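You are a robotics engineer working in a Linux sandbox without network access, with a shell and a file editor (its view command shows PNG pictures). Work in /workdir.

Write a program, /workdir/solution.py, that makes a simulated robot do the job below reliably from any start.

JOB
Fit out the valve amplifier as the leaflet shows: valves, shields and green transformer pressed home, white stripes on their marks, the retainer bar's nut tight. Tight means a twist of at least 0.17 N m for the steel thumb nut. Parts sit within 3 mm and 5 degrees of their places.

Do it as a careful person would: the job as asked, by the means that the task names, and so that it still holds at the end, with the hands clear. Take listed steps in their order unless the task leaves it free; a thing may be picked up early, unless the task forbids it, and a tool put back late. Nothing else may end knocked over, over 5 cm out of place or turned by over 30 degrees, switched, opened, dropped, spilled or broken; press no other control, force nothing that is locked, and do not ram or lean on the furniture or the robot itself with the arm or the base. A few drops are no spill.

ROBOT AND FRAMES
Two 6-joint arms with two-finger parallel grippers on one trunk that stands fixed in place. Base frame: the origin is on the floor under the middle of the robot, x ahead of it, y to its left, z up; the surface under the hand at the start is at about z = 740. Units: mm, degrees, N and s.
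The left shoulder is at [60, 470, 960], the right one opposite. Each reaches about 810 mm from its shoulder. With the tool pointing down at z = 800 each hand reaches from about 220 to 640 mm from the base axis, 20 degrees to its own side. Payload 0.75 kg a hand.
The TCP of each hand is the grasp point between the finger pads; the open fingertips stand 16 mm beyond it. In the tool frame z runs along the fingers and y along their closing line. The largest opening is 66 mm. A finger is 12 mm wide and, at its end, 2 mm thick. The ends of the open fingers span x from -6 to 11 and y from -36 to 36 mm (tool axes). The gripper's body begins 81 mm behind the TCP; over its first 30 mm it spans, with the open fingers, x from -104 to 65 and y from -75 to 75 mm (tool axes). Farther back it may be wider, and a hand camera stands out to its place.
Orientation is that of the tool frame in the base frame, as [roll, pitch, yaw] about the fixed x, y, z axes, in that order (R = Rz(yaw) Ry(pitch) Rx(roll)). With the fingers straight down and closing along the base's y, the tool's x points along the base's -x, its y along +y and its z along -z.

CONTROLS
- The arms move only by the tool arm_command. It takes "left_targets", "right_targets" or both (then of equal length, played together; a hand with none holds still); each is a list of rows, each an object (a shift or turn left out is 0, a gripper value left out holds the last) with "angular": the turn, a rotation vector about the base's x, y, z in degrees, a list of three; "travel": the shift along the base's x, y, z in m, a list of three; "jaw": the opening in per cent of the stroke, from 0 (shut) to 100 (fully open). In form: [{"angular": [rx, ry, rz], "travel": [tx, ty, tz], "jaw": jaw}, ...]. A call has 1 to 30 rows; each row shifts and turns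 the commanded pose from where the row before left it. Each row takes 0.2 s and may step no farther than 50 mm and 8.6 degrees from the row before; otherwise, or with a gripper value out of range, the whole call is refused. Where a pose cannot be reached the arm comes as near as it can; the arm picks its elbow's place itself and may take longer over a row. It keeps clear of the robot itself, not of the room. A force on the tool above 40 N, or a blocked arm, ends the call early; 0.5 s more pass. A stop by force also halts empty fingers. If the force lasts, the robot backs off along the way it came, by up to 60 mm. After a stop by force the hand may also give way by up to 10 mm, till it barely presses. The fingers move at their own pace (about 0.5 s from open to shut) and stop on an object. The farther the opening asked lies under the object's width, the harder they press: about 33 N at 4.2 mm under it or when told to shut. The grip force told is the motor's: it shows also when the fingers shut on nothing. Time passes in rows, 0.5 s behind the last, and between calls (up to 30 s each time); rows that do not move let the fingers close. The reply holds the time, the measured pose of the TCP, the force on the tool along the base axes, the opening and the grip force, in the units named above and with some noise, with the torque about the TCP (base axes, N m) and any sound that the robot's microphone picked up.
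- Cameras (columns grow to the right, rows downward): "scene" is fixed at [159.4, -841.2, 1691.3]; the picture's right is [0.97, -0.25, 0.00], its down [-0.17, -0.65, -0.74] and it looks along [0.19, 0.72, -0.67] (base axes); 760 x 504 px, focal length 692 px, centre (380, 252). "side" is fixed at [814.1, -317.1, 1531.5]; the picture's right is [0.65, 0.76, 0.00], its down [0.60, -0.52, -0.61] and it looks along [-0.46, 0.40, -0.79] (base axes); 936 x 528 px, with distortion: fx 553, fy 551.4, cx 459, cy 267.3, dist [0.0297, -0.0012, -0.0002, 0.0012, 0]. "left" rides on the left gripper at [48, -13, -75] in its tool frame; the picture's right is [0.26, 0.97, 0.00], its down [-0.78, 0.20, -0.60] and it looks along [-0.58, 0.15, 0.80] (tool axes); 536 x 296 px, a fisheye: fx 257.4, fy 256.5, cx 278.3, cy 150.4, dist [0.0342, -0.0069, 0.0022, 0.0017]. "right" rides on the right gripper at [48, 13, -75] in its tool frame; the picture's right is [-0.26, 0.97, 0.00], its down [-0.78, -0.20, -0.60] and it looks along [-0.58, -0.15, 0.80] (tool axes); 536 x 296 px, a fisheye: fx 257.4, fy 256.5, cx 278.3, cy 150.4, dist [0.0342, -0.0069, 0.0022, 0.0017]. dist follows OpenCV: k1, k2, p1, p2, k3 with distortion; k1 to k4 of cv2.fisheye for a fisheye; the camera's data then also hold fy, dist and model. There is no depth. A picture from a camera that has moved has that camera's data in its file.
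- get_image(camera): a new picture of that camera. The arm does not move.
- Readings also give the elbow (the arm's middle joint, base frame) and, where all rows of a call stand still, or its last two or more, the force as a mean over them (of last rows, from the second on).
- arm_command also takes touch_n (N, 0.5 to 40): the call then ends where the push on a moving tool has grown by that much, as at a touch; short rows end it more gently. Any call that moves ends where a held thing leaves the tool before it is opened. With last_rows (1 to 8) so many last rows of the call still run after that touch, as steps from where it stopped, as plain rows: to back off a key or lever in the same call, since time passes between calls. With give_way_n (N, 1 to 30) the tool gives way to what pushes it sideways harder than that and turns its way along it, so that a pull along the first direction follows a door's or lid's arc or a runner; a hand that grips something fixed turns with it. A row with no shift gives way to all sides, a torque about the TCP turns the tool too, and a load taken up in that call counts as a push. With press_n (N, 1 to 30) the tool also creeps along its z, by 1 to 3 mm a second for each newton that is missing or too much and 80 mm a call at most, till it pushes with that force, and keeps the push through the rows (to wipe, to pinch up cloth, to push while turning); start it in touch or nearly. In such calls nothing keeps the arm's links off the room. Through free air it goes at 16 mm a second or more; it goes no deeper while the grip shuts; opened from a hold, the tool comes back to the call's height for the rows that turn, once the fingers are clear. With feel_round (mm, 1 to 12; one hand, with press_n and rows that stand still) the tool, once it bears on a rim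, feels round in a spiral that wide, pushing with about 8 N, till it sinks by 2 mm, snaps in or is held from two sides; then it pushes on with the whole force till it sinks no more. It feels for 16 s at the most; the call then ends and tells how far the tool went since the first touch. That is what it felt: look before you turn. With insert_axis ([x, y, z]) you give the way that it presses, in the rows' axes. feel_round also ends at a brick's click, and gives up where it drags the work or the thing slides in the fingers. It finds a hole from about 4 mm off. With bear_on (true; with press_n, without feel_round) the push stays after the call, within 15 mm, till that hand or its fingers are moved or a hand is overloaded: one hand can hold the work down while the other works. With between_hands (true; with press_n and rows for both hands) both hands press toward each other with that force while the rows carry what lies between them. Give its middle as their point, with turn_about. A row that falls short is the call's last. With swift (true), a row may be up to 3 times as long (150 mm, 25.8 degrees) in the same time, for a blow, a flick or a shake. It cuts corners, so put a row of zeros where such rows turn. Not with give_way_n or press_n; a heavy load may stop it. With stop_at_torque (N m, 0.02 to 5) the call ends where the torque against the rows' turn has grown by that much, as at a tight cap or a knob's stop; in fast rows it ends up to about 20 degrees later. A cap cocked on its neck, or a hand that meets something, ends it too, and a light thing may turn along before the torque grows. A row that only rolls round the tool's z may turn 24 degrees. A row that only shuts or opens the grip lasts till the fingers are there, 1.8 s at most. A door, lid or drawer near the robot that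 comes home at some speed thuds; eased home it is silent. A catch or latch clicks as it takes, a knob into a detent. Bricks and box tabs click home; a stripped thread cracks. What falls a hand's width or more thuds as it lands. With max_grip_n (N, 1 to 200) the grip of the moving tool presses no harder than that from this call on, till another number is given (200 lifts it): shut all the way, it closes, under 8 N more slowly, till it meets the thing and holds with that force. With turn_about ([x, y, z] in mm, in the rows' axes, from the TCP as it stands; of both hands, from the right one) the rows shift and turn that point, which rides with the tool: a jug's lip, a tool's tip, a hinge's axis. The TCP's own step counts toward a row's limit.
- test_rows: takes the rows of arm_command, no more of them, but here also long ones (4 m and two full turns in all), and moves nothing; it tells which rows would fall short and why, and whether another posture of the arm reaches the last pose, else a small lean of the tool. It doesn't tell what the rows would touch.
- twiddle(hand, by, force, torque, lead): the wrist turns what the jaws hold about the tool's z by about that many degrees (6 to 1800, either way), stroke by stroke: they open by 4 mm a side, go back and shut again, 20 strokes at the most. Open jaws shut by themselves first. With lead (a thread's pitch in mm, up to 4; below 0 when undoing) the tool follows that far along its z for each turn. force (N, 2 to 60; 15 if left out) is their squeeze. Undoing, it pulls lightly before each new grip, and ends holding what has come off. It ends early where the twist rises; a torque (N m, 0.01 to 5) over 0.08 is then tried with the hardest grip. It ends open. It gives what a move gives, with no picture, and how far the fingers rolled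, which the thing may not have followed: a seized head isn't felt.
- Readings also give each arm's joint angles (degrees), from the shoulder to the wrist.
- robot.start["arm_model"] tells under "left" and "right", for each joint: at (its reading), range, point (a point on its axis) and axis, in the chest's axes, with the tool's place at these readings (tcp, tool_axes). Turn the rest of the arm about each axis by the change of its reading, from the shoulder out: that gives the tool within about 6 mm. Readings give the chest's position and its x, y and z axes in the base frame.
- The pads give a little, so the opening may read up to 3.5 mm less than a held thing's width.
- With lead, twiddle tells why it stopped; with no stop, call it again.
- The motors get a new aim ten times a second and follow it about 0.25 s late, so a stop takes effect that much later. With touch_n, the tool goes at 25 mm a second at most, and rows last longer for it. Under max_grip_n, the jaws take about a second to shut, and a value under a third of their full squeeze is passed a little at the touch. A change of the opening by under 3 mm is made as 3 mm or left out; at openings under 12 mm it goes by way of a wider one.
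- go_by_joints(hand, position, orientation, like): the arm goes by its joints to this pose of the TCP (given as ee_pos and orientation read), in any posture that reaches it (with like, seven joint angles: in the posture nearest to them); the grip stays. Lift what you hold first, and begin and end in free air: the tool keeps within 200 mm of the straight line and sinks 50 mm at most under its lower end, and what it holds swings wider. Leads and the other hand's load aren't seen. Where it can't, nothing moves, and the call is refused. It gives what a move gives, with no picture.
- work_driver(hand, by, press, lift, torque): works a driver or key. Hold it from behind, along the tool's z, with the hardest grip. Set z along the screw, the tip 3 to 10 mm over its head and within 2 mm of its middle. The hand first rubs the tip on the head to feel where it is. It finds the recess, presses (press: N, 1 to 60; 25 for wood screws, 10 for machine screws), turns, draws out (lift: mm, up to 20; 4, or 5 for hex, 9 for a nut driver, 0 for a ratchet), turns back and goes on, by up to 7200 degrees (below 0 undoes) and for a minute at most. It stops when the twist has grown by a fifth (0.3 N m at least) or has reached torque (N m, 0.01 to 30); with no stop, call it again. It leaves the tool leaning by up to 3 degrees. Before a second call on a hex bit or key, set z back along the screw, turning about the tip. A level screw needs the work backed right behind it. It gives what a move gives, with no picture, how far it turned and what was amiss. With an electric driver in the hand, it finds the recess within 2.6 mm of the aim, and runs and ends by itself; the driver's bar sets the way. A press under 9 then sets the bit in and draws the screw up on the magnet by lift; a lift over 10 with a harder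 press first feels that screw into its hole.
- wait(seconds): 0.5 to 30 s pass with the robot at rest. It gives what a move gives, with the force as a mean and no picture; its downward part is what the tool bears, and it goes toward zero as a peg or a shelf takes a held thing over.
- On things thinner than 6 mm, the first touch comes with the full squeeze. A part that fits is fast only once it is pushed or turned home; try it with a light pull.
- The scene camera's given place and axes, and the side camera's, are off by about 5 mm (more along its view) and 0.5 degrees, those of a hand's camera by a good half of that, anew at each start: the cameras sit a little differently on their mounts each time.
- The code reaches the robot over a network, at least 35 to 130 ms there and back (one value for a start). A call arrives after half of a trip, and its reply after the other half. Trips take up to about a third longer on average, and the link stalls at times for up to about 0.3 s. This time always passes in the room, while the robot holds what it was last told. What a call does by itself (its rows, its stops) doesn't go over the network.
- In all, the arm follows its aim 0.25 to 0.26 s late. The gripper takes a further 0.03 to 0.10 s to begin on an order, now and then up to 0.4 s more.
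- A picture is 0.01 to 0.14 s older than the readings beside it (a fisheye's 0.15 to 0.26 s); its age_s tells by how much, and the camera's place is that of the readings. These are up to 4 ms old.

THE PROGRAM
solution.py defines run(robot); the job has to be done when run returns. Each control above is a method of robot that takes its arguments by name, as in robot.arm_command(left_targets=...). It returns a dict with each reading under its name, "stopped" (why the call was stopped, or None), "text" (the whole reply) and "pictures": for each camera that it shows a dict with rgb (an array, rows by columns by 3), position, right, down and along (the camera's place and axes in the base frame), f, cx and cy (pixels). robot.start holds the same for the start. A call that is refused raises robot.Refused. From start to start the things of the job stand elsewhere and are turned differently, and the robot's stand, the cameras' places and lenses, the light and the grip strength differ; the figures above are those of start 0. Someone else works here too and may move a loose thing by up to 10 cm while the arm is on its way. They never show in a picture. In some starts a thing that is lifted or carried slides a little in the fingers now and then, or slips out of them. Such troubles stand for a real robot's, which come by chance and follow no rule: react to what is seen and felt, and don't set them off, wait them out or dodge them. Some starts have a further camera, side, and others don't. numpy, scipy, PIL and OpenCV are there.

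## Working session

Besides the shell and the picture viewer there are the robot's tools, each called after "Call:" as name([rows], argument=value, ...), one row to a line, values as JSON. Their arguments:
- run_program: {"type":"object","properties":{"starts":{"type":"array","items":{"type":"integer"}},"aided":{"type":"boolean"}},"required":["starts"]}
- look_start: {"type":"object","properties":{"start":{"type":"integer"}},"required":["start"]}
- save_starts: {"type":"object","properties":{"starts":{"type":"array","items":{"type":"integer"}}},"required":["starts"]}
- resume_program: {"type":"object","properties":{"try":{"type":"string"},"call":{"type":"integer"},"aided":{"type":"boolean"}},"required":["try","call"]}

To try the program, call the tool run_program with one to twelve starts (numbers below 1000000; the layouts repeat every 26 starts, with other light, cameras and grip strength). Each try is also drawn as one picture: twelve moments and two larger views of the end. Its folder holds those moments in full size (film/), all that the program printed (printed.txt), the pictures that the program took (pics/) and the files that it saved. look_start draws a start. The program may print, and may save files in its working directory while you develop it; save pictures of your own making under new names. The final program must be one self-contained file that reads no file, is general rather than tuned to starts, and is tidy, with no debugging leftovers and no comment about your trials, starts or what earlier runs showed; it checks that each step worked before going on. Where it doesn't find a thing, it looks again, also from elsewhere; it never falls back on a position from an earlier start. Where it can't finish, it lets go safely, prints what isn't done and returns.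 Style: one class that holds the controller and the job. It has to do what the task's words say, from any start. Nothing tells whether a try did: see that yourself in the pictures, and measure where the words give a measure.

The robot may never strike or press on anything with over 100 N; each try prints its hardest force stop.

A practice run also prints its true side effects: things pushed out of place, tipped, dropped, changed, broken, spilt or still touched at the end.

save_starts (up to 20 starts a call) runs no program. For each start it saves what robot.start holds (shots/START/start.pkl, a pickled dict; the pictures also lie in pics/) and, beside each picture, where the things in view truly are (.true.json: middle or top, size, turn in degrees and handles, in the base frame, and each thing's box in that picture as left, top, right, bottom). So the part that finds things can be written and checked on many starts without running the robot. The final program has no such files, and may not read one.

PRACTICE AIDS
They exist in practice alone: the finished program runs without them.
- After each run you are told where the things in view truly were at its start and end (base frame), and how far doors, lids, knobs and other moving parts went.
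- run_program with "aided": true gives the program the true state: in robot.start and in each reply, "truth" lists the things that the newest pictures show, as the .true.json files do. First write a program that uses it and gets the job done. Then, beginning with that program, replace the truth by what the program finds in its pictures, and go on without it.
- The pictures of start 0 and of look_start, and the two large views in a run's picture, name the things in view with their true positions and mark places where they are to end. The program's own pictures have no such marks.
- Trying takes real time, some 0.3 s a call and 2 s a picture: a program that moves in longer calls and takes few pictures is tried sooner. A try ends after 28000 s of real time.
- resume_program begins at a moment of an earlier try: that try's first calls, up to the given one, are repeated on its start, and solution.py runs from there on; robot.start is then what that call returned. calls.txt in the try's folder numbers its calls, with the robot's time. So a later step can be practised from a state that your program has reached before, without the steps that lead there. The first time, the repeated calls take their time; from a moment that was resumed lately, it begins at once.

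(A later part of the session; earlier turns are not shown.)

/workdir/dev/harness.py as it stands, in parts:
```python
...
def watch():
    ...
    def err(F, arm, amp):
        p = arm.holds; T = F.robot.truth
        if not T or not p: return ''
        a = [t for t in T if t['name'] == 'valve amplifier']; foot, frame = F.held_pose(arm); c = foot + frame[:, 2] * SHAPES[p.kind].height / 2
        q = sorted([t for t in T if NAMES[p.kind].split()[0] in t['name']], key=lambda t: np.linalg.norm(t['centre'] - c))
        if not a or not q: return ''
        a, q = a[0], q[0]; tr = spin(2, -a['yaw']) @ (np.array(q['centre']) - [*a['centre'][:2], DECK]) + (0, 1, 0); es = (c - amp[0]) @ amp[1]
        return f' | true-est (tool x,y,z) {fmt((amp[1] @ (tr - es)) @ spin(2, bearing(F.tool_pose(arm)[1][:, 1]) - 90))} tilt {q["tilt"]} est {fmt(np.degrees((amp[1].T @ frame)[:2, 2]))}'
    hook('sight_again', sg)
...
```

```bash
cd /workdir/runs; for s in 0 2 5 7 8; do echo "=========== $s"; grep -h "====\|raised\|HEARD.*\(pop\|thud\)\|SUSP\|STOPPED\|SLIP\|look_again" 044_start$s/printed.txt | grep -v "swivel raised\|advance raised: neither" | cut -c1-175 | sed 's/next_move(0) //'; done
```

```text
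=========== 0
  #67 ==== large (0.0, 41.0): large at [617.,-156.,739.] right merit 10.5 lean 25 head 54 h 59 aside [324.,17.,740.] t 79
  #91 ==== large (0.0, 41.0): large at [606.,-68.,740.] right merit 8.5 lean 30 head 40 h 74 aside [274.,167.,740.] t 140
  #113 ==== large (0.0, 41.0): large at [326.,20.,739.] left merit 10.5 lean 25 head -83 h 59 aside None t 177
  #178 ==== small (26.0, -41.0): small at [600.,-15.,741.] right merit 8.4 lean 45 head 60 h 43 aside None t 277
  #220 ==== small (-26.0, -41.0): small at [557.,-209.,740.] right merit 8.9 lean 30 head -270 h 43 aside None t 343
  #261 ==== small (-78.0, -41.0): small at [267.,-26.,740.] left merit 10.5 lean 15 head -143 h 43 aside None t 406
  #298 ==== green (80.0, -41.0): green at [388.,-163.,751.] right merit 10.5 lean 15 head -247 h 54 aside None t 466
  #314 inspect(1) v3 share 0.50/0.90 change [0.1,-1.3,0.6,-0.6,-0.] gap 32.0 SLIP [-3.6,-2.2,2.5]
  #356 ==== large (74.0, 41.0): large at [275.,169.,742.] right merit 7.7 lean 35 head -270 h 74 aside None t 543
  #413 ==== shield (26.0, -41.0): shield at [337.,200.,740.] left merit 8.9 lean 15 head -112 h 45 aside None t 622
  #450 ==== shield (-26.0, -41.0): shield at [321.,138.,739.] left merit 9.3 lean 15 head -72 h 32 aside None t 679
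   HEARD 478 ['heard: pop']
   SUSPECTS [('small', (-26.0, -41.0))]
  advance raised: a small valve popped out under its shield
  #493 ==== small (-26.0, -41.0): small at [416.,83.,796.] left merit 10.4 lean 15 head -86 h 43 aside None t 739
   SUSPECTS []
  #516 ==== shield (-26.0, -41.0): shield at [305.,84.,739.] left merit 9.4 lean 15 head -38 h 32 aside None t 768
  #558 ==== shield (-78.0, -41.0): shield at [276.,-14.,740.] left merit 9.4 lean 15 head -134 h 32 aside None t 826
  #591 ==== bar (37.0, 41.0): bar at [313.,-127.,750.] left merit 6.1 lean 30 head -80 h 10 aside None t 871
  #624 ==== nut (37.0, 41.0): nut at [259.,229.,740.] left merit 4.3 lean 25 head -127 h 16 aside None t 911
   STOPPED 761 stopped in row 2 (left hand): the force on the tool passed its limit at 40 N (the readings
=========== 2
  #67 ==== large (74.0, 41.0): large at [562.,-65.,752.] right merit 8.2 lean 40 head -269 h 44 aside None t 86
  #132 ==== green (80.0, -41.0): green at [553.,168.,739.] left merit 8.8 lean 5 head -82 h 54 aside None t 208
  #149 inspect(1) v3 share 0.45/0.74 change [0.2,0.3,0.8,0.7,0.] gap 31.6 SLIP [-2.3,1.1,5.3]
  #193 ==== small (26.0, -41.0): small at [370.,-21.,741.] left merit 9.5 lean 20 head -0 h 43 aside None t 301
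  #226 ==== small (-26.0, -41.0): small at [288.,183.,742.] left merit 10.3 lean 5 head -45 h 43 aside None t 356
  #261 ==== small (-78.0, -41.0): small at [262.,-34.,741.] left merit 9.9 lean 15 head -187 h 27 aside None t 410
  #274 inspect(1) v2 share 0.30/0.68 change [-0.,0.5,-0.3,0.1,-0.] gap 19.3 SLIP [2.7,0.5,4.]
  advance raised: the small valve did not snap in
  #300 inspect(1) v0 share 0.50/0.68 change [0.1,0.1,1.1,0.1,0.] gap 19.3 SLIP [3.6,0.,-4.3]
  #320 ==== large (0.0, 41.0): large at [488.,-63.,752.] left merit 9.5 lean 35 head -59 h 59 aside None t 494
  #361 ==== shield (26.0, -41.0): shield at [601.,78.,740.] left merit 8.4 lean 30 head -33 h 45 aside None t 556
   HEARD 391 ['heard: pop']
   SUSPECTS [('small', (26.0, -41.0))]
  advance raised: a small valve popped out under its shield
  #406 ==== small (26.0, -41.0): small at [397.,128.,796.] left merit 9.9 lean 15 head -67 h 43 aside None t 629
   SUSPECTS []
  #429 ==== shield (26.0, -41.0): shield at [319.,134.,740.] left merit 8.9 lean 15 head 25 h 45 aside None t 661
  #445 inspect(1) v4 share 0.29/0.98 change [-0.1,0.2,0.9,-1.4,0.1] gap 27.1 SLIP [0.9,-0.8,2.4]
   HEARD 457 ['heard: pop']
   SUSPECTS [('small', (26.0, -41.0))]
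  advance raised: a small valve popped out under its shield
  #472 ==== small (26.0, -41.0): small at [397.,128.,796.] left merit 9.3 lean 10 head 61 h 35 aside None t 730
   SUSPECTS []
  #496 ==== shield (26.0, -41.0): shield at [352.,-75.,741.] left merit 8.8 lean 20 head -24 h 45 aside None t 764
   HEARD 524 ['heard: pop']
   SUSPECTS [('small', (26.0, -41.0))]
  advance raised: a small valve popped out under its shield
  #543 ==== small (26.0, -41.0): small at [397.,128.,796.] left merit 8.9 lean -5 head -119 h 43 aside None t 836
  #563 ==== shield (-78.0, -41.0): nut at [421.,303.,739.] left merit 4.1 lean 10 head -90 h 17 aside [271.,169.,740.] t 865
  #583 ==== shield (-78.0, -41.0): shield at [267.,98.,739.] left merit 9.3 lean 15 head -201 h 32 aside None t 897
  #621 ==== shield (-26.0, -41.0): shield at [323.,65.,740.] left merit 9.3 lean 15 head -15 h 32 aside None t 954
   HEARD 649 ['heard: pop']
   SUSPECTS [('small', (-26.0, -41.0))]
   HEARD 652 ['heard: pop']
   SUSPECTS []
  advance raised: a small valve popped out under its shield
  #669 ==== small (-26.0, -41.0): small at [396.,180.,796.] left merit 10.2 lean 10 head -89 h 43 aside None t 1025
  #689 ==== shield (-26.0, -41.0): shield at [336.,287.,737.] left merit 9.2 lean 15 head -87 h 32 aside None t 1053
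  #729 ==== shield (26.0, -41.0): shield at [323.,127.,739.] left merit 8.9 lean 15 head -15 h 45 aside None t 1108
  #745 inspect(1) v3 share 0.44/0.91 change [-0.1,0.4,0.8,-1.4,0.1] gap 27.0 SLIP [-1.1,-0.1,4.1]
   HEARD 762 ['heard: pop']
   SUSPECTS [('small', (26.0, -41.0))]
  advance raised: a small valve popped out under its shield
=========== 5
  #67 ==== green (80.0, -41.0): green at [390.,-260.,751.] right merit 8.8 lean 20 head -14 h 54 aside [274.,90.,740.] t 85
  #91 ==== green (80.0, -41.0): green at [274.,91.,737.] left merit 8.6 lean 30 head -98 h 54 aside None t 140
  #103 inspect(1) v2 share 0.54/0.96 change [0.2,0.3,0.5,-0.2,-0.1] gap 31.8 SLIP [-1.4,0.3,1.3]
  #180 ==== small (26.0, -41.0): small at [588.,-157.,741.] right merit 9.6 lean 40 head 61 h 43 aside None t 280
  #216 ==== small (-26.0, -41.0): small at [352.,-123.,755.] right merit 9.3 lean 20 head 45 h 27 aside None t 340
  advance raised: the small valve did not go into its socket
  #279 ==== small (-78.0, -41.0): small at [342.,-204.,740.] right merit 9.7 lean 15 head -1 h 43 aside None t 433
  #294 inspect(1) v3 share 0.58/0.96 change [-0.1,-1.,-1.,0.2,0.] gap 19.5 SLIP [2.1,-0.3,2.3]
  #320 ==== large (0.0, 41.0): large at [318.,-63.,740.] right merit 10.8 lean 15 head -24 h 59 aside None t 496
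  #337 inspect(1) v4 share 0.34/0.59 change [-0.3,-0.2,-0.5,-0.4,0.] gap 31.5 SLIP [0.6,-0.6,0.5]
  #371 ==== large (74.0, 41.0): large at [256.,-130.,741.] left merit 9.1 lean 20 head -83 h 59 aside None t 578
  #428 ==== shield (26.0, -41.0): shield at [326.,55.,739.] right merit 7.2 lean 40 head -11 h 58 aside None t 666
   HEARD 456 ['heard: pop']
   SUSPECTS [('small', (26.0, -41.0))]
  advance raised: a small valve popped out under its shield
  #477 ==== small (26.0, -41.0): small at [510.,16.,796.] right merit 5.3 lean 35 head 88 h 43 aside None t 749
   SUSPECTS []
  #501 ==== shield (26.0, -41.0): shield at [274.,-6.,740.] right merit 7.2 lean 40 head -241 h 58 aside None t 783
  #545 ==== shield (-26.0, -41.0): shield at [271.,160.,740.] right merit 8.3 lean 30 head -264 h 45 aside None t 848
  #581 ==== shield (-78.0, -41.0): shield at [341.,-120.,743.] right merit 9.4 lean 15 head 15 h 32 aside None t 902
  advance raised: a shield is not where it was
  #657 look_again(72) bar[299.,-234.,753.]1.02 nut[349.,-119.,740.]1.09
  next_move raised: it is not to be seen
  advance raised: it is not to be seen
  #713 look_again(56) bar[298.,-235.,752.]1.04 nut[349.,-119.,740.]1.05
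  next_move raised: it is not to be seen
  advance raised: it is not to be seen
  #769 look_again(56) bar[299.,-234.,752.]1.09 nut[349.,-119.,740.]1.06
  next_move raised: it is not to be seen
  advance raised: it is not to be seen
=========== 7
  #67 ==== large (0.0, 41.0): large at [613.,-92.,739.] right merit 9.6 lean 30 head 32 h 74 aside [277.,101.,740.] t 79
  #88 ==== large (0.0, 41.0): large at [335.,34.,740.] left merit 9.6 lean -5 head -190 h 59 aside None t 133
  #106 inspect(1) v3 share 0.25/0.59 change [-0.1,1.2,-0.4,-0.1,-0.] gap 31.2 SLIP [2.3,0.2,3.]
  #167 ==== small (-26.0, -41.0): small at [322.,140.,741.] left merit 9.9 lean 15 head -172 h 27 aside None t 260
  #206 ==== small (-78.0, -41.0): small at [303.,-174.,741.] left merit 8.7 lean 35 head -75 h 43 aside None t 322
  #245 ==== small (26.0, -41.0): small at [288.,41.,741.] left merit 9.8 lean 15 head 82 h 27 aside None t 380
  #294 ==== green (80.0, -41.0): green at [385.,-123.,752.] left merit 8.1 lean 30 head -57 h 42 aside None t 454
  #343 ==== large (74.0, 41.0): large at [278.,107.,743.] left merit 11.0 lean 15 head -127 h 59 aside None t 525
  #406 ==== shield (26.0, -41.0): shield at [581.,14.,741.] right merit 9.0 lean 45 head 36 h 45 aside [347.,51.,740.] t 615
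  #433 ==== shield (26.0, -41.0): shield at [419.,17.,739.] left merit 8.9 lean 15 head -9 h 45 aside None t 659
   HEARD 466 ['heard: pop']
   SUSPECTS [('small', (26.0, -41.0))]
  advance raised: a small valve popped out under its shield
  #481 ==== small (26.0, -41.0): small at [464.,218.,796.] left merit 9.6 lean 0 head 21 h 43 aside None t 730
   HEARD 493 ['heard: pop']
   SUSPECTS []
  #501 ==== shield (26.0, -41.0): shield at [353.,55.,742.] left merit 8.9 lean 15 head 3 h 45 aside None t 758
  #539 ==== shield (-26.0, -41.0): shield at [312.,266.,740.] left merit 9.1 lean 5 head 31 h 32 aside None t 813
   HEARD 569 ['heard: pop']
   SUSPECTS [('small', (-26.0, -41.0))]
   HEARD 571 ['heard: pop']
   SUSPECTS []
  advance raised: the shield does not go over its socket
  #587 ==== small (-26.0, -41.0): small at [516.,209.,796.] left merit 10.0 lean 0 head 13 h 35 aside None t 883
   HEARD 597 ['heard: pop']
   SUSPECTS []
  #605 ==== shield (-26.0, -41.0): shield at [360.,20.,742.] left merit 9.1 lean 5 head -142 h 32 aside None t 909
  #626 inspect(1) v4 share 0.24/0.93 change [-0.,-0.5,1.,1.2,0.1] gap 27.0 SLIP [0.3,0.5,3.5]
   HEARD 637 ['heard: pop']
   SUSPECTS [('small', (-26.0, -41.0))]
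  advance raised: a small valve popped out under its shield
  #647 inspect(1) v0 share 0.47/0.73 change [0.4,-1.8,2.,0.4,0.1] gap 27.4 SLIP [0.3,-1.3,0.7]
  #655 ==== small (-26.0, -41.0): small at [516.,209.,796.] left merit 9.7 lean -5 head -17 h 43 aside None t 988
   SUSPECTS []
   HEARD 675 ['heard: pop']
   SUSPECTS [('small', (-26.0, -41.0))]
  #677 ==== small (-26.0, -41.0): small at [516.,209.,796.] left merit 9.4 lean 0 head -47 h 35 aside None t 1017
  #696 ==== shield (-26.0, -41.0): shield at [360.,20.,740.] left merit 9.1 lean 5 head -142 h 32 aside None t 1039
  #737 ==== shield (-78.0, -41.0): shield at [278.,90.,741.] left merit 9.4 lean 15 head -127 h 32 aside None t 1102
  #775 ==== bar (37.0, 41.0): bar at [292.,-72.,752.] left merit 6.4 lean 15 head -92 h 11 aside None t 1157
  #805 ==== nut (37.0, 41.0): nut at [284.,17.,740.] left merit 7.0 lean -0 head 23 h 17 aside None t 1196
=========== 8
  #67 ==== small (26.0, -41.0): small at [357.,-27.,742.] left merit 9.3 lean 20 head -8 h 35 aside None t 82
  #114 ==== green (80.0, -41.0): green at [390.,-163.,753.] left merit 5.1 lean 40 head -68 h 54 aside None t 170
  advance raised: the green transformer did not go into its socket
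  regrip raised: the fingers met something over a green transformer
  advance raised: the fingers met something over a green transformer
  #202 ==== green (80.0, -41.0): green at [585.,156.,791.] left merit 6.3 lean 25 head -86 h 54 aside None t 301
  #242 ==== small (-26.0, -41.0): small at [300.,-22.,742.] left merit 9.2 lean 30 head -96 h 43 aside None t 360
  #281 ==== large (0.0, 41.0): large at [617.,-150.,742.] right merit 5.9 lean 40 head 76 h 59 aside None t 417
  #300 inspect(1) v2 share 0.51/0.71 change [-0.4,-0.,0.1,0.2,0.1] gap 31.3 SLIP [0.7,0.2,-2.3]
  #457 ==== small (-78.0, -41.0): small at [287.,-219.,742.] right merit 9.7 lean 40 head -239 h 35 aside None t 680
  #471 inspect(1) v3 share 0.50/0.77 change [-0.,0.4,-0.9,0.3,0.] gap 19.4 SLIP [5.,0.6,5.9]
   STOPPED 490 stopped in row 3 (right hand): the force on the tool passed its limit at 40 N (the reading
  advance raised: the small valve did not snap in
  #492 inspect(1) v5 share 0.52/0.73 change [-0.,0.2,0.4,0.,0.] gap 19.4 SLIP [-2.3,0.5,-2.6]
  #515 ==== large (74.0, 41.0): large at [464.,-154.,752.] right merit 10.8 lean 15 head 77 h 59 aside [280.,-2.,740.] t 762
  #536 ==== large (74.0, 41.0): large at [280.,0.,740.] left merit 10.0 lean 10 head 90 h 59 aside None t 795
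  #556 inspect(1) v3 share 0.50/0.74 change [0.5,-0.1,0.7,1.3,-0.2] gap 31.6 SLIP [-0.4,0.9,-3.]
  #618 ==== shield (-26.0, -41.0): shield at [374.,48.,740.] left merit 6.0 lean -25 head -154 h 58 aside None t 925
  #658 ==== shield (26.0, -41.0): shield at [354.,204.,740.] left merit 6.2 lean 15 head 23 h 58 aside None t 981
   HEARD 694 ['heard: pop']
   SUSPECTS [('small', (26.0, -41.0))]
   HEARD 696 ['heard: pop']
   SUSPECTS []
  advance raised: a small valve popped out under its shield
  #717 ==== small (26.0, -41.0): small at [568.,107.,796.] left merit 2.2 lean -15 head -189 h 43 aside None t 1068
  #738 ==== shield (26.0, -41.0): shield at [284.,190.,740.] left merit 6.3 lean 15 head -108 h 58 aside None t 1096
   HEARD 766 ['heard: pop']
   SUSPECTS [('small', (26.0, -41.0))]
  advance raised: a small valve popped out under its shield
  #782 ==== small (26.0, -41.0): small at [568.,107.,796.] left merit 1.4 lean 15 head -54 h 43 aside None t 1160
  #803 ==== shield (26.0, -41.0): shield at [362.,-14.,743.] left merit 6.3 lean 15 head -30 h 58 aside None t 1187
  #844 ==== shield (-78.0, -41.0): shield at [281.,-2.,743.] right merit 8.8 lean 40 head -255 h 32 aside None t 1244
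  #889 ==== bar (37.0, 41.0): bar at [301.,-120.,752.] left merit 6.4 lean 15 head -102 h 11 aside None t 1311
  #925 ==== nut (37.0, 41.0): nut at [314.,123.,740.] left merit 6.5 lean 5 head -89 h 17 aside None t 1364
```

```bash
cd /workdir/runs; for s in 0 2 3 5 7 8; do echo "=========== $s"; awk '/====/{on=($0 ~ /==== shield/)} on' 044_start$s/printed.txt | grep "====\|true-est\|HEARD\|aim_over\|touch_down\|seek\|lower\|settle" | sed 's/sight_again(0) fit [0-9.]* //; s/next_move(0) ==== shield//; s/(tool x,y,z) //; s/off .*|//' | awk '/shield at/{printf "\n%s\n", substr($0,1,110); n=0; next} /true-est/{n++; if(n==2) print; next} {gsub(/^ +/,""); gsub(/touch_down/,"td"); gsub(/heard: /,""); printf " %s;", $0}'; echo; done | cut -c1-420
```

```text
=========== 0

  #413  (26.0, -41.0): shield at [337.,200.,740.] left merit 8.9 lean 15 head -112 h 45 aside None t 622
  #433 share 0.59 n 140  true-est [-1.6,1.1,1.5] tilt 0 est [0.1,0.2]
 #437 aim_over(3) [0.3,-0.4,6.2]; #439 td(2) [-2.7,1.8,-4.7]; #444 td(2) [0.5,-0.8,-0.5]; #445 td(1) [1.1,-1.3,-2.3]; HEARD 447 ['snap'];
  #450  (-26.0, -41.0): shield at [321.,138.,739.] left merit 9.3 lean 15 head -72 h 32 aside None t 679
  #467 share 0.73 n 98  true-est [2.9,0.5,-0.6] tilt 1 est [0.5,0.9]
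 #471 aim_over(3) [1.2,-1.5,8.1]; #474 td(3) [-2.,1.1,-5.]; #477 settle(1) MISS [-0.4,0.7,-1.]; HEARD 478 ['pop']; HEARD 479 ['snap']; #480 td(3) [0.2,0.3,-0.8]; #481 td(1) [0.,0.2,-0.8]; #490 td(4) [1.6,-0.8,12.4];
  #516  (-26.0, -41.0): shield at [305.,84.,739.] left merit 9.4 lean 15 head -38 h 32 aside None t 768
  #536 share 0.66 n 89  true-est [-0.4,-0.6,-1.5] tilt 1 est [1.1,1.2]
 #539 aim_over(2) [1.,-1.4,8.]; #542 td(3) [-2.,1.1,-3.7]; #547 td(3) [-0.,-0.6,9.2]; #548 seek(1) True [-0.2,0.5,-1.2]; #552 td(4) [0.6,0.3,0.7]; HEARD 555 ['snap'];
  #558  (-78.0, -41.0): shield at [276.,-14.,740.] left merit 9.4 lean 15 head -134 h 32 aside None t 826
  #575 share 0.74 n 70  true-est [-1.1,-0.8,2.] tilt 0 est [0.2,0.5]
 #578 aim_over(1) [0.9,-1.5,7.6]; #580 td(2) [-2.9,-0.,-2.6]; #585 td(3) [0.2,-0.7,-2.3]; #585 td(0) [0.2,-0.7,-0.3]; HEARD 588 ['snap'];
=========== 2

  #361  (26.0, -41.0): shield at [601.,78.,740.] left merit 8.4 lean 30 head -33 h 45 aside None t 556
  #380 share 0.73 n 187  true-est [0.7,0.,1.6] tilt 0 est [-0.1,0.1]
 #385 aim_over(3) [1.4,-0.8,7.7]; #387 td(2) [-3.1,0.7,-2.8]; HEARD 391 ['pop']; #392 td(3) [-0.,-0.5,-0.6]; HEARD 393 ['snap']; #393 td(1) [-0.3,-0.7,-1.6]; #403 td(5) [1.5,-4.1,12.5];
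  #429  (26.0, -41.0): shield at [319.,134.,740.] left merit 8.9 lean 15 head 25 h 45 aside None t 661
 #438 settle(1) MISS [-0.6,1.1,-1.2];  #445 share 0.68 n 182  true-est [0.4,0.6,2.1] tilt 1 est [-0.3,0.6]
 #448 aim_over(2) [1.1,-1.2,6.9]; #450 td(2) [-2.8,1.2,-3.]; HEARD 457 ['pop']; #457 td(3) [1.8,-3.6,6.6]; HEARD 458 ['snap']; #458 seek(1) True [-0.2,-0.4,-4.]; #460 td(2) [0.2,-0.5,-2.7]; #469 td(4) [2.1,-3.6,12.];
  #496  (26.0, -41.0): shield at [352.,-75.,741.] left merit 8.8 lean 20 head -24 h 45 aside None t 764
  #513 share 0.66 n 178  true-est [1.2,0.5,1.3] tilt 0 est [-0.2,-0.1]
 #516 aim_over(2) [1.2,-1.3,8.4]; #519 td(3) [-1.9,1.8,-4.4]; #522 settle(1) MISS [-0.7,0.2,0.1]; HEARD 524 ['pop']; #527 td(5) [4.4,-7.4,4.7]; #528 seek(1) True [1.,-1.,-5.9]; #530 td(2) [1.,-0.9,-2.8]; #540 td(5) [15.4,-1.7,7.5]; #563  (-78.0, -41.0): nut at [421.,303.,739.] left merit 4.1 lean 10 head -90 h 17 aside [271.,169.,740.] t 865; #580 td(3) [2.,-2.5,11.8];
  #583  (-78.0, -41.0): shield at [267.,98.,739.] left merit 9.3 lean 15 head -201 h 32 aside None t 897
  #601 share 0.78 n 69  true-est [-1.1,1.1,1.2] tilt 1 est [0.,-0.2]
 #604 aim_over(2) [1.5,-1.4,5.9]; #606 td(2) [-2.2,0.2,-2.7]; #611 settle(3) MISS [-0.9,0.7,-0.8]; #614 td(3) [-0.2,0.1,-2.5]; #614 td(0) [-0.2,0.1,-0.5]; HEARD 618 ['snap'];
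  #621  (-26.0, -41.0): shield at [323.,65.,740.] left merit 9.3 lean 15 head -15 h 32 aside None t 954
  #638 share 0.72 n 97  true-est [0.8,0.4,0.6] tilt 0 est [0.2,-0.1]
 #640 aim_over(1) [1.1,-0.7,6.3]; #642 td(2) [-2.3,1.,-3.7]; #647 settle(3) MISS [0.2,0.6,-1.6]; HEARD 649 ['pop']; HEARD 651 ['snap']; HEARD 652 ['pop']; #652 td(5) [2.6,-1.7,6.1]; #655 seek(3) True [0.6,-0.6,-4.3]; #657 td(2) [0.5,-0.8,-0.6]; #666 td(4) [2.1,-1.9,10.9];
  #689  (-26.0, -41.0): shield at [336.,287.,737.] left merit 9.2 lean 15 head -87 h 32 aside None t 1053
  #705 share 0.71 n 97  true-est [-1.5,1.2,2.2] tilt 1 est [-0.4,-0.1]
 #714 aim_over(8) [0.9,-0.4,4.5]; #716 td(2) [-2.4,0.3,-3.9]; #719 settle(1) MISS [-0.1,0.6,-1.3]; #722 td(3) [0.,0.2,-4.1]; #722 td(0) [0.,0.2,-2.1]; HEARD 726 ['snap'];
  #729  (26.0, -41.0): shield at [323.,127.,739.] left merit 8.9 lean 15 head -15 h 45 aside None t 1108
  #747 share 0.65 n 168  true-est [-0.3,2.4,1.5] tilt 1 est [0.,0.6]
 #754 aim_over(6) [1.2,-0.5,3.2]; #755 td(1) [-1.3,-0.2,-1.5]; HEARD 762 ['pop']; #763 td(3) [1.4,-2.1,7.5]; #766 seek(3) True [-0.7,-0.6,-3.3]; #768 td(2) [-0.5,-0.6,0.]; #779 td(4) [5.4,-7.7,11.2];
=========== 3

  #473  (26.0, -41.0): shield at [371.,17.,739.] left merit 8.9 lean 15 head 4 h 45 aside None t 721
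  #490 share 0.72 n 212  true-est [0.9,0.5,0.7] tilt 1 est [-0.5,0.2]
 #492 aim_over(1) [1.,-1.1,7.4]; #494 td(2) [-3.3,0.9,-2.]; #500 settle(3) MISS [0.3,0.7,-1.6]; #503 td(3) [1.2,-0.8,7.8]; #506 seek(3) True [-0.,0.2,-3.2]; #509 td(3) [0.1,-0.7,-1.1]; HEARD 512 ['snap'];
  #515  (-26.0, -41.0): shield at [361.,249.,739.] left merit 9.4 lean 15 head -99 h 32 aside None t 779
  #532 share 0.77 n 122  true-est [-0.1,-0.9,0.5] tilt 0 est [-0.2,0.3]
 #537 aim_over(4) [1.3,-0.4,6.6]; #539 td(2) [-2.3,0.1,-1.2]; #545 td(3) [0.2,-0.1,-1.4]; #546 td(1) [0.7,0.,-1.2]; HEARD 549 ['snap'];
  #552  (-78.0, -41.0): shield at [346.,193.,740.] left merit 9.4 lean 15 head 16 h 32 aside None t 829
  #569 share 0.79 n 84  true-est [-0.8,-0.4,0.3] tilt 1 est [-0.2,0.3]
 #575 aim_over(2) [1.7,-1.,8.8]; #577 td(2) [-2.4,-0.5,0.2]; #583 td(3) [-0.2,-0.2,-3.1]; #583 td(0) [-0.2,-0.2,-1.1]; HEARD 586 ['snap'];
=========== 5

  #428  (26.0, -41.0): shield at [326.,55.,739.] right merit 7.2 lean 40 head -11 h 58 aside None t 666
  #447 share 0.61 n 87  true-est [-2.2,0.9,2.6] tilt 1 est [0.3,0.8]
 #450 aim_over(1) [0.6,1.1,7.5]; #453 td(3) [-3.1,1.7,-0.3]; HEARD 456 ['pop']; HEARD 457 ['snap']; #460 settle(4) MISS [0.8,-0.,-2.4]; #463 td(3) [1.3,2.3,6.4]; #465 seek(2) True [0.1,-0.,-6.]; #466 td(1) [0.1,-0.2,-0.4]; #474 td(2) [6.9,0.3,24.3];
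  #501  (26.0, -41.0): shield at [274.,-6.,740.] right merit 7.2 lean 40 head -241 h 58 aside None t 783
  #518 share 0.62 n 80  true-est [-0.7,-0.9,1.4] tilt 1 est [-0.7,1.5]
 #520 settle(1) MISS [-0.9,-0.6,-2.1]; #524 aim_over(4) [1.2,0.8,7.6]; #527 td(3) [-1.5,1.1,-2.2]; #533 settle(3) MISS [-0.9,-0.4,-2.1]; #536 td(3) [0.2,2.,7.4]; #538 seek(2) True [-0.2,-1.2,-5.4]; #539 td(1) [-0.1,-1.2,-0.7]; HEARD 542 ['snap'];
  #545  (-26.0, -41.0): shield at [271.,160.,740.] right merit 8.3 lean 30 head -264 h 45 aside None t 848
  #562 share 0.50 n 73  true-est [-0.6,0.3,0.8] tilt 0 est [0.1,0.2]
 #566 aim_over(3) [1.3,0.3,3.9]; #568 td(2) [-0.4,0.4,-0.6]; #574 td(3) [0.7,2.3,6.6]; #575 seek(1) True [1.,1.6,-6.2]; #576 td(1) [0.4,1.,-0.4]; HEARD 578 ['snap'];
  #581  (-78.0, -41.0): shield at [341.,-120.,743.] right merit 9.4 lean 15 head 15 h 32 aside None t 902

=========== 7

  #406  (26.0, -41.0): shield at [581.,14.,741.] right merit 9.0 lean 45 head 36 h 45 aside [347.,51.,740.] t 
 #430 td(5) [6.3,4.2,13.6];
  #433  (26.0, -41.0): shield at [419.,17.,739.] left merit 8.9 lean 15 head -9 h 45 aside None t 659
 #447 settle(2) MISS [-1.1,0.8,-2.];  #454 share 0.90 n 131  true-est [2.1,0.2,-0.2] tilt 1 est [0.5,-0.5]
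 #458 aim_over(2) [1.2,-1.4,8.5]; #460 td(2) [-3.7,-0.2,-0.8]; HEARD 466 ['pop']; HEARD 468 ['snap']; #468 td(3) [-0.2,0.1,-0.7]; #469 td(1) [-0.,0.2,-2.3]; #478 td(3) [1.1,-1.1,12.7];
  #501  (26.0, -41.0): shield at [353.,55.,742.] left merit 8.9 lean 15 head 3 h 45 aside None t 758
  #518 share 0.87 n 135  true-est [-0.5,0.9,0.8] tilt 0 est [-0.1,0.1]
 #523 aim_over(4) [0.3,-0.3,5.5]; #525 td(2) [-2.5,0.4,-2.3]; #532 td(2) [0.4,0.1,0.2]; #533 td(1) [0.2,-0.8,-1.8]; HEARD 536 ['snap'];
  #539  (-26.0, -41.0): shield at [312.,266.,740.] left merit 9.1 lean 5 head 31 h 32 aside None t 813
  #556 share 0.75 n 64  true-est [0.1,-0.4,-0.1] tilt 1 est [0.2,0.4]
 #560 aim_over(2) [1.5,-0.9,8.5]; #563 td(3) [-2.9,0.9,-1.4]; #567 settle(1) MISS [0.4,0.6,-0.6]; HEARD 569 ['pop']; HEARD 570 ['snap']; #570 td(3) [2.,-0.5,8.2]; HEARD 571 ['pop']; HEARD 572 ['snap']; #575 seek(5) False [-0.,0.,-0.7]; #584 td(3) [3.3,-0.7,14.2];
  #605  (-26.0, -41.0): shield at [360.,20.,742.] left merit 9.1 lean 5 head -142 h 32 aside None t 909
  #626 share 0.78 n 69  true-est [0.1,0.5,-0.2] tilt 1 est [-0.,0.2]
 #628 aim_over(1) [1.1,-0.1,6.9]; #630 td(2) [-3.1,1.2,-0.5]; #636 td(3) [1.8,-0.6,9.3]; HEARD 637 ['pop']; HEARD 638 ['snap']; #639 seek(3) True [0.7,-0.7,-2.]; #642 td(3) [0.8,-0.5,0.]; #652 td(4) [2.7,-1.4,12.];
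  #696  (-26.0, -41.0): shield at [360.,20.,740.] left merit 9.1 lean 5 head -142 h 32 aside None t 1039
  #714 share 0.76 n 68  true-est [-0.8,0.2,1.3] tilt 1 est [-0.3,-0.]
 #723 aim_over(8) [1.,0.1,2.]; #724 td(1) [-1.5,0.9,-1.4]; #730 td(3) [0.3,-0.5,0.]; #731 td(1) [0.5,-0.4,-1.6]; HEARD 734 ['snap'];
  #737  (-78.0, -41.0): shield at [278.,90.,741.] left merit 9.4 lean 15 head -127 h 32 aside None t 1102
  #755 share 0.93 n 41  true-est [-0.6,0.1,1.8] tilt 0 est [0.1,0.3]
 #759 aim_over(1) [1.8,-0.4,9.1]; #761 td(2) [-1.1,-0.3,-0.9]; #769 td(2) [-0.,0.3,-3.8]; #769 td(0) [-0.,0.3,-1.8]; HEARD 772 ['snap'];
=========== 8

  #618  (-26.0, -41.0): shield at [374.,48.,740.] left merit 6.0 lean -25 head -154 h 58 aside None t 925
  #635 share 0.77 n 202  true-est [0.2,0.1,1.3] tilt 1 est [0.3,-0.1]
 #641 aim_over(5) [0.8,-1.4,5.4]; #643 td(2) [-1.9,0.3,-1.8]; #650 settle(4) MISS [0.,0.8,-1.6]; #653 td(3) [-0.9,0.7,-1.8]; #653 td(0) [-0.9,0.7,0.2]; HEARD 655 ['snap'];
  #658  (26.0, -41.0): shield at [354.,204.,740.] left merit 6.2 lean 15 head 23 h 58 aside None t 981
  #676 share 0.83 n 175  true-est [1.3,0.5,-2.4] tilt 1 est [0.5,0.6]
 #683 aim_over(5) [0.7,-0.3,9.7]; #687 td(4) [-2.4,0.5,-2.2]; #689 td(1) [-2.9,2.9,-3.4]; HEARD 694 ['pop']; HEARD 695 ['snap']; HEARD 696 ['pop']; #699 td(6) [1.1,-0.8,-0.1]; #705 td(6) [1.7,-1.2,0.7]; #714 td(4) [0.7,-0.5,16.4];
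  #738  (26.0, -41.0): shield at [284.,190.,740.] left merit 6.3 lean 15 head -108 h 58 aside None t 1096
  #754 share 0.81 n 149  true-est [0.5,-0.3,-1.1] tilt 2 est [0.4,0.7]
 #758 aim_over(2) [0.9,-0.9,7.6]; #761 td(3) [-1.2,-0.6,-5.3]; #765 settle(2) MISS [0.7,-0.4,-1.7]; HEARD 766 ['pop']; #767 td(2) [1.6,-2.4,9.4]; #768 seek(1) True [0.,-0.6,-1.8]; #770 td(2) [1.2,-2.3,-0.1]; #779 td(4) [2.,-2.7,15.1];
  #803  (26.0, -41.0): shield at [362.,-14.,743.] left merit 6.3 lean 15 head -30 h 58 aside None t 1187
 #814 settle(2) MISS [-1.1,0.7,-1.1];  #821 share 0.84 n 150  true-est [-0.1,-0.4,-0.6] tilt 2 est [0.6,0.3]
 #828 aim_over(6) [1.1,0.,7.4]; #830 td(2) [-1.3,0.5,-2.7]; #833 settle(1) MISS [-0.4,0.5,-1.1]; #836 td(3) [0.3,-2.7,8.4]; #837 seek(1) True [-0.9,-0.4,-5.4]; #838 td(1) [-1.4,0.5,-0.2]; HEARD 841 ['snap'];
  #844  (-78.0, -41.0): shield at [281.,-2.,743.] right merit 8.8 lean 40 head -255 h 32 aside None t 1244
  #865 share 0.64 n 194  true-est [-1.,0.3,0.9] tilt 0 est [-0.3,0.3]
 #872 aim_over(6) [0.7,0.4,4.]; #873 td(1) [-1.7,-0.6,-0.4]; #877 settle(1) MISS [0.6,0.,0.3]; #881 td(4) [0.8,-0.2,0.4]; #882 td(1) [0.7,-0.3,-0.5]; HEARD 886 ['snap'];
```

```bash
cd /workdir/runs; for s in 0 2 3 4 5 7 8; do echo "=========== $s"; awk '/====/{on=($0 ~ /: (large|green) at.*aside None/)} on' 044_start$s/printed.txt | grep "====\|read_stripe\|swivel\|regrip\|press\|state\|raised" | sed 's/next_move(0) ==== //; s/smva:[0-9]* *//g; s/ off.*Tz.*//; s/read_stripe(0) doubt/RS/; s/ gap.*//; s/advance([0-9]*) state//; s/ merit.*lean/ lean/; s/aside None.*//' | awk '/ at \[/{printf "\n%s\n", substr($0,1,110); next} {gsub(/^ +#[0-9]+ /,""); gsub(/\([0-9]+\)/,""); printf " %s;", $0}'; echo; done | cut -c1-900
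```

```text
=========== 0

  #113 large (0.0, 41.0): large at [326.,20.,739.] left lean 25 head -83 h 59 
 RS inf dir 22.3 true (16.0, 0); RS inf dir 27.3 true (21.0, 1); swivel 48.0 turn -101.9; regrip -84; RS 1.1 dir 68.8 true (68.0, 1); swivel 86.0 turn -22.2; regrip -34; swivel 22.2 turn -0.1; RS 1.3 dir 176.8 true (176.0, 0); press True [-0.5,1.3,-2.7];  vaam:822/-93 lava:840/-94;
  #298 green (80.0, -41.0): green at [388.,-163.,751.] right lean 15 head -247 h 54 
 RS 5.1 dir -160.1 true (-155.0, 0); RS 5.0 dir 175.7 true (-177.0, 1); regrip -81; RS 1.1 dir -178.2 true (-177.0, 0); swivel -4.9 turn 0.2; RS 1.1 dir 177.3 true (178.0, 1); press True [-0.3,-0.5,-2.2];  vaam:822/-93 lava:840/-94 grtr:823/-92;
  #356 large (74.0, 41.0): large at [275.,169.,742.] right lean 35 head -270 h 74 
 RS 1.1 dir -90.5 true (-91.0, 0); RS 1.1 dir -108.4 true (-109.0, 1); swivel -54.0 turn 20.6; regrip 33; swivel -20.6 turn 0.1; RS 1.3 dir 177.1 true (176.0, 0); press True [0.5,-1.2,-1.4];  vaam:822/-93 lava:840/-93 lava:840/-94 grtr:823/-92;
=========== 2

  #67 large (74.0, 41.0): large at [562.,-65.,752.] right lean 40 head -269 h 44 
 RS 3.2 dir -133.0 true (-132.0, 0); RS 3.0 dir -162.8 true (-163.0, 0); regrip -36; RS 0.9 dir -162.6 true (-163.0, 0); regrip 28; swivel -16.5 turn 0.4; RS 1.1 dir -178.8 true (-179.0, 2); press True [-1.7,1.2,-1.5];  vaam:822/-89 lava:840/-89;
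  #132 green (80.0, -41.0): green at [553.,168.,739.] left lean 5 head -82 h 54 
 RS 2.4 dir 85.7 true (86.0, 0); RS 2.4 dir 179.8 true (-178.0, 7); regrip -30; RS 1.0 dir -179.3 true (-179.0, 7); press True [-4.6,-0.8,-5.1];  vaam:822/-89 lava:840/-89 grtr:823/-90;
  #320 large (0.0, 41.0): large at [488.,-63.,752.] left lean 35 head -59 h 59 
 RS 1.5 dir 143.5 true (143.0, 0); RS 1.5 dir 114.8 true (114.0, 2); swivel 66.3 turn 0.1; RS 1.5 dir -178.8 true (-180.0, 3); press True [-0.8,3.3,-0.5];  vaam:822/-89 lava:840/-90 lava:840/-89 grtr:823/-90;
=========== 3

  #126 large (74.0, 41.0): large at [344.,-176.,741.] right lean 45 head -242 h 44 
 RS inf dir -1.6 true (-1.0, 0); RS inf dir -59.2 true (-59.0, 1); swivel -36.0 turn 83.3; regrip 56; swivel -32.3 turn 51.0; regrip 32; RS 1.5 dir -124.3 true (-127.0, 4); swivel -54.1 turn -0.1; RS 1.5 dir -179.5 true (179.0, 3); press True [-1.3,0.6,-2.9];  vaam:822/-89 lava:840/-93;
  #200 green (80.0, -41.0): green at [390.,157.,739.] left lean 10 head -11 h 54 
 RS 1.9 dir -122.7 true (-123.0, 0); RS 1.9 dir -147.5 true (-149.0, 2); swivel -31.0 turn 0.4; RS 1.9 dir -176.8 true (-180.0, 1); swivel -1.8 turn -0.2; RS 1.9 dir -177.5 true (178.0, 1); press True [-0.6,-0.3,-2.2];  vaam:822/-89 lava:840/-93 grtr:823/-92;
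  #411 large (0.0, 41.0): large at [309.,115.,740.] left lean 20 head -29 h 59 
 RS 8.1 dir -149.2 true (-149.0, 0); RS 8.1 dir 166.4 true (166.0, 1); regrip 48; RS 0.9 dir 167.1 true (166.0, 0); regrip -26; swivel 14.3 turn -0.4; RS 1.1 dir -179.0 true (-180.0, 1); press True [1.,0.3,-1.8];  vaam:822/-89 lava:840/-91 lava:840/-93 grtr:823/-92;
=========== 4

  #258 green (80.0, -41.0): green at [393.,-202.,752.] right lean 15 head 89 h 42 
 RS 4.4 dir -161.2 true (-159.0, 0); RS 4.4 dir -179.3 true (-176.0, 2); regrip -60; RS 1.0 dir -175.5 true (-176.0, 2); swivel -2.8 turn 0.4; RS 1.0 dir -177.6 true (-179.0, 2); press True [1.2,0.6,-1.2];  vaam:822/-89 grtr:823/-89;
  #349 large (0.0, 41.0): large at [330.,126.,741.] left lean 20 head -15 h 74 
 RS 3.3 dir -52.5 true (-55.0, 0); RS 3.3 dir -103.0 true (-105.0, 2); swivel -44.0 turn 31.5; regrip 80; swivel -51.2 turn -19.7; regrip 51; RS 1.0 dir 158.2 true (161.0, 1); regrip -36; swivel 23.7 turn 0.1; RS 1.2 dir -178.0 true (-175.0, 1); press True [1.1,2.3,-1.7];  vaam:822/-89 lava:840/-85 grtr:823/-89;
  #429 large (74.0, 41.0): large at [279.,150.,740.] right lean 30 head -263 h 59 
 RS 0.9 dir -91.2 true (-92.0, 0); RS 0.9 dir -111.7 true (-112.0, 2); swivel -54.0 turn 11.8; regrip 24; swivel -11.8 turn 0.1; RS 1.1 dir -177.5 true (-178.0, 0); press True [-0.8,0.7,-1.8];  vaam:822/-89 lava:840/-85 lava:840/-89 grtr:823/-89;
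=========== 5

  #91 green (80.0, -41.0): green at [274.,91.,737.] left lean 30 head -98 h 54 
 RS 4.3 dir -12.9 true (-13.0, 0); RS 4.3 dir 6.2 true (3.0, 1); swivel 40.0 turn 48.2; regrip -76; swivel 29.4 turn 77.7; regrip -29; RS 1.0 dir 71.3 true (72.0, 1); regrip 68; swivel -70.0 turn 3.3; regrip 15; swivel -3.3 turn -0.3; RS 1.4 dir -2.5 true (-2.0, 3); press True [-0.5,0.,-1.9];  vaam:822/88 grtr:823/88;
  #320 large (0.0, 41.0): large at [318.,-63.,740.] right lean 15 head -24 h 59 
 RS 1.5 dir 155.3 true (155.0, 0); RS 1.5 dir -99.4 true (-100.0, 4); swivel 34.0 turn -63.7; regrip -64; swivel 63.7 turn 0.3; RS 1.6 dir -2.1 true (-6.0, 1); press True [-0.9,2.2,-2.3];  vaam:822/88 lava:840/83 grtr:823/88;
  #371 large (74.0, 41.0): large at [256.,-130.,741.] left lean 20 head -83 h 59 
 RS 1.0 dir 111.9 true (112.0, 0); RS 0.9 dir 95.2 true (95.0, 1); swivel -54.0 turn 43.3; regrip 55; swivel -43.3 turn -0.1; RS 1.2 dir -2.3 true (-3.0, 1); press True [-0.9,0.8,-1.9];  vaam:822/88 lava:840/87 lava:840/83 grtr:823/88;
=========== 7

  #88 large (0.0, 41.0): large at [335.,34.,740.] left lean -5 head -190 h 59 
 RS 5.9 dir -100.4 true (-89.0, 0); RS 5.9 dir 80.8 true (92.0, 2); swivel 49.8 turn 49.9; regrip -114; RS 1.7 dir 144.4 true (141.0, 1); regrip 76; swivel -58.0 turn 5.8; regrip 18; swivel -5.8 turn 0.3; RS 2.0 dir 81.1 true (78.0, 0); press True [1.,-0.5,-2.];  vaam:822/170 lava:840/168;
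  #294 green (80.0, -41.0): green at [385.,-123.,752.] left lean 30 head -57 h 42 
 RS 5.0 dir -148.4 true (-153.0, 0); RS 5.0 dir -154.0 true (-160.0, 2); regrip 78; RS 1.0 dir -159.8 true (-158.0, 2); swivel -119.3 turn 0.7; RS 1.0 dir 81.9 true (84.0, 2); press True [-1.1,-1.5,-2.2];  vaam:822/170 lava:840/168 grtr:823/175;
  #343 large (74.0, 41.0): large at [278.,107.,743.] left lean 15 head -127 h 59 
 RS 2.8 dir 98.4 true (97.0, 0); RS 2.8 dir -143.8 true (-145.0, 0); regrip 34; RS 0.9 dir -145.2 true (-145.0, 1); swivel -94.0 turn 40.1; regrip 52; swivel -40.1 turn 0.1; RS 1.1 dir 81.0 true (81.0, 0); press True [-0.7,-0.3,-2.];  vaam:822/170 lava:840/168 lava:840/171 grtr:823/175;
=========== 8

  #114 green (80.0, -41.0): green at [390.,-163.,753.] left lean 40 head -68 h 54 
 RS 8.0 dir -150.9 true (-149.0, 0);   advance raised: the green transformer did not go into its socket; RS 8.0 dir -158.0 true (-155.0, 0); swivel -28.0 turn -169.5; regrip 44; swivel -44.0 turn 146.5; regrip 44; RS 1.2 dir 136.1 true (136.0, 1); swivel -50.0 turn 102.7;   regrip raised: the fingers met something over a green transformer;   advance raised: the fingers met something over a green transformer;
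  #202 green (80.0, -41.0): green at [585.,156.,791.] left lean 25 head -86 h 54 
 RS 1.2 dir 85.9 true (86.0, 0); RS 1.2 dir 85.8 true (86.0, 0); swivel -14.0 turn 88.7; regrip 44; swivel -46.0 turn 42.6; regrip 55; swivel -42.6 turn -0.0; RS 1.5 dir -17.7 true (-17.0, 0); press True [1.,-0.7,-0.9];  vaam:822/73 grtr:823/73;
  #281 large (0.0, 41.0): large at [617.,-150.,742.] right lean 40 head 76 h 59 
 RS inf dir 0.6 true (91.0, 0); RS inf dir -24.3 true (63.0, 1); swivel -16.0 turn -23.6; regrip 36; swivel -32.0 turn -55.6; regrip 32; swivel -23.8 turn -79.3; regrip 24; RS inf dir -96.0 true (-9.0, 1); swivel -32.0 turn -110.8; regrip 32; swivel -32.0 turn -142.9; regrip 32; swivel -24.1 turn -166.9; regrip 24; RS 1.8 dir -100.2 true (-99.0, 2); regrip -36; swivel 38.0 turn -45.6; regrip -36; swivel 34.0 turn -11.7; regrip -24; swivel 11.7 turn 0.2; RS 2.2 dir -16.5 true (-15.0, 1); press True [0.6,-1.1,-2.];  vaam:822/73 lava:840/75 grtr:823/73;
  #536 large (74.0, 41.0): large at [280.,0.,740.] left lean 10 head 90 h 59 
 RS 4.9 dir 179.5 true (-180.0, 0); RS 4.9 dir -16.8 true (-17.0, 0); swivel 44.0 turn 43.8; regrip -88; swivel 8.0 turn 51.7; regrip -12; RS 0.9 dir 35.5 true (35.0, 0); regrip 64; swivel -52.2 turn -0.1; RS 1.1 dir -16.8 true (-17.0, 0); press True [0.6,-0.5,-0.7];  vaam:822/73 lava:840/73 lava:840/75 grtr:823/73;
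```

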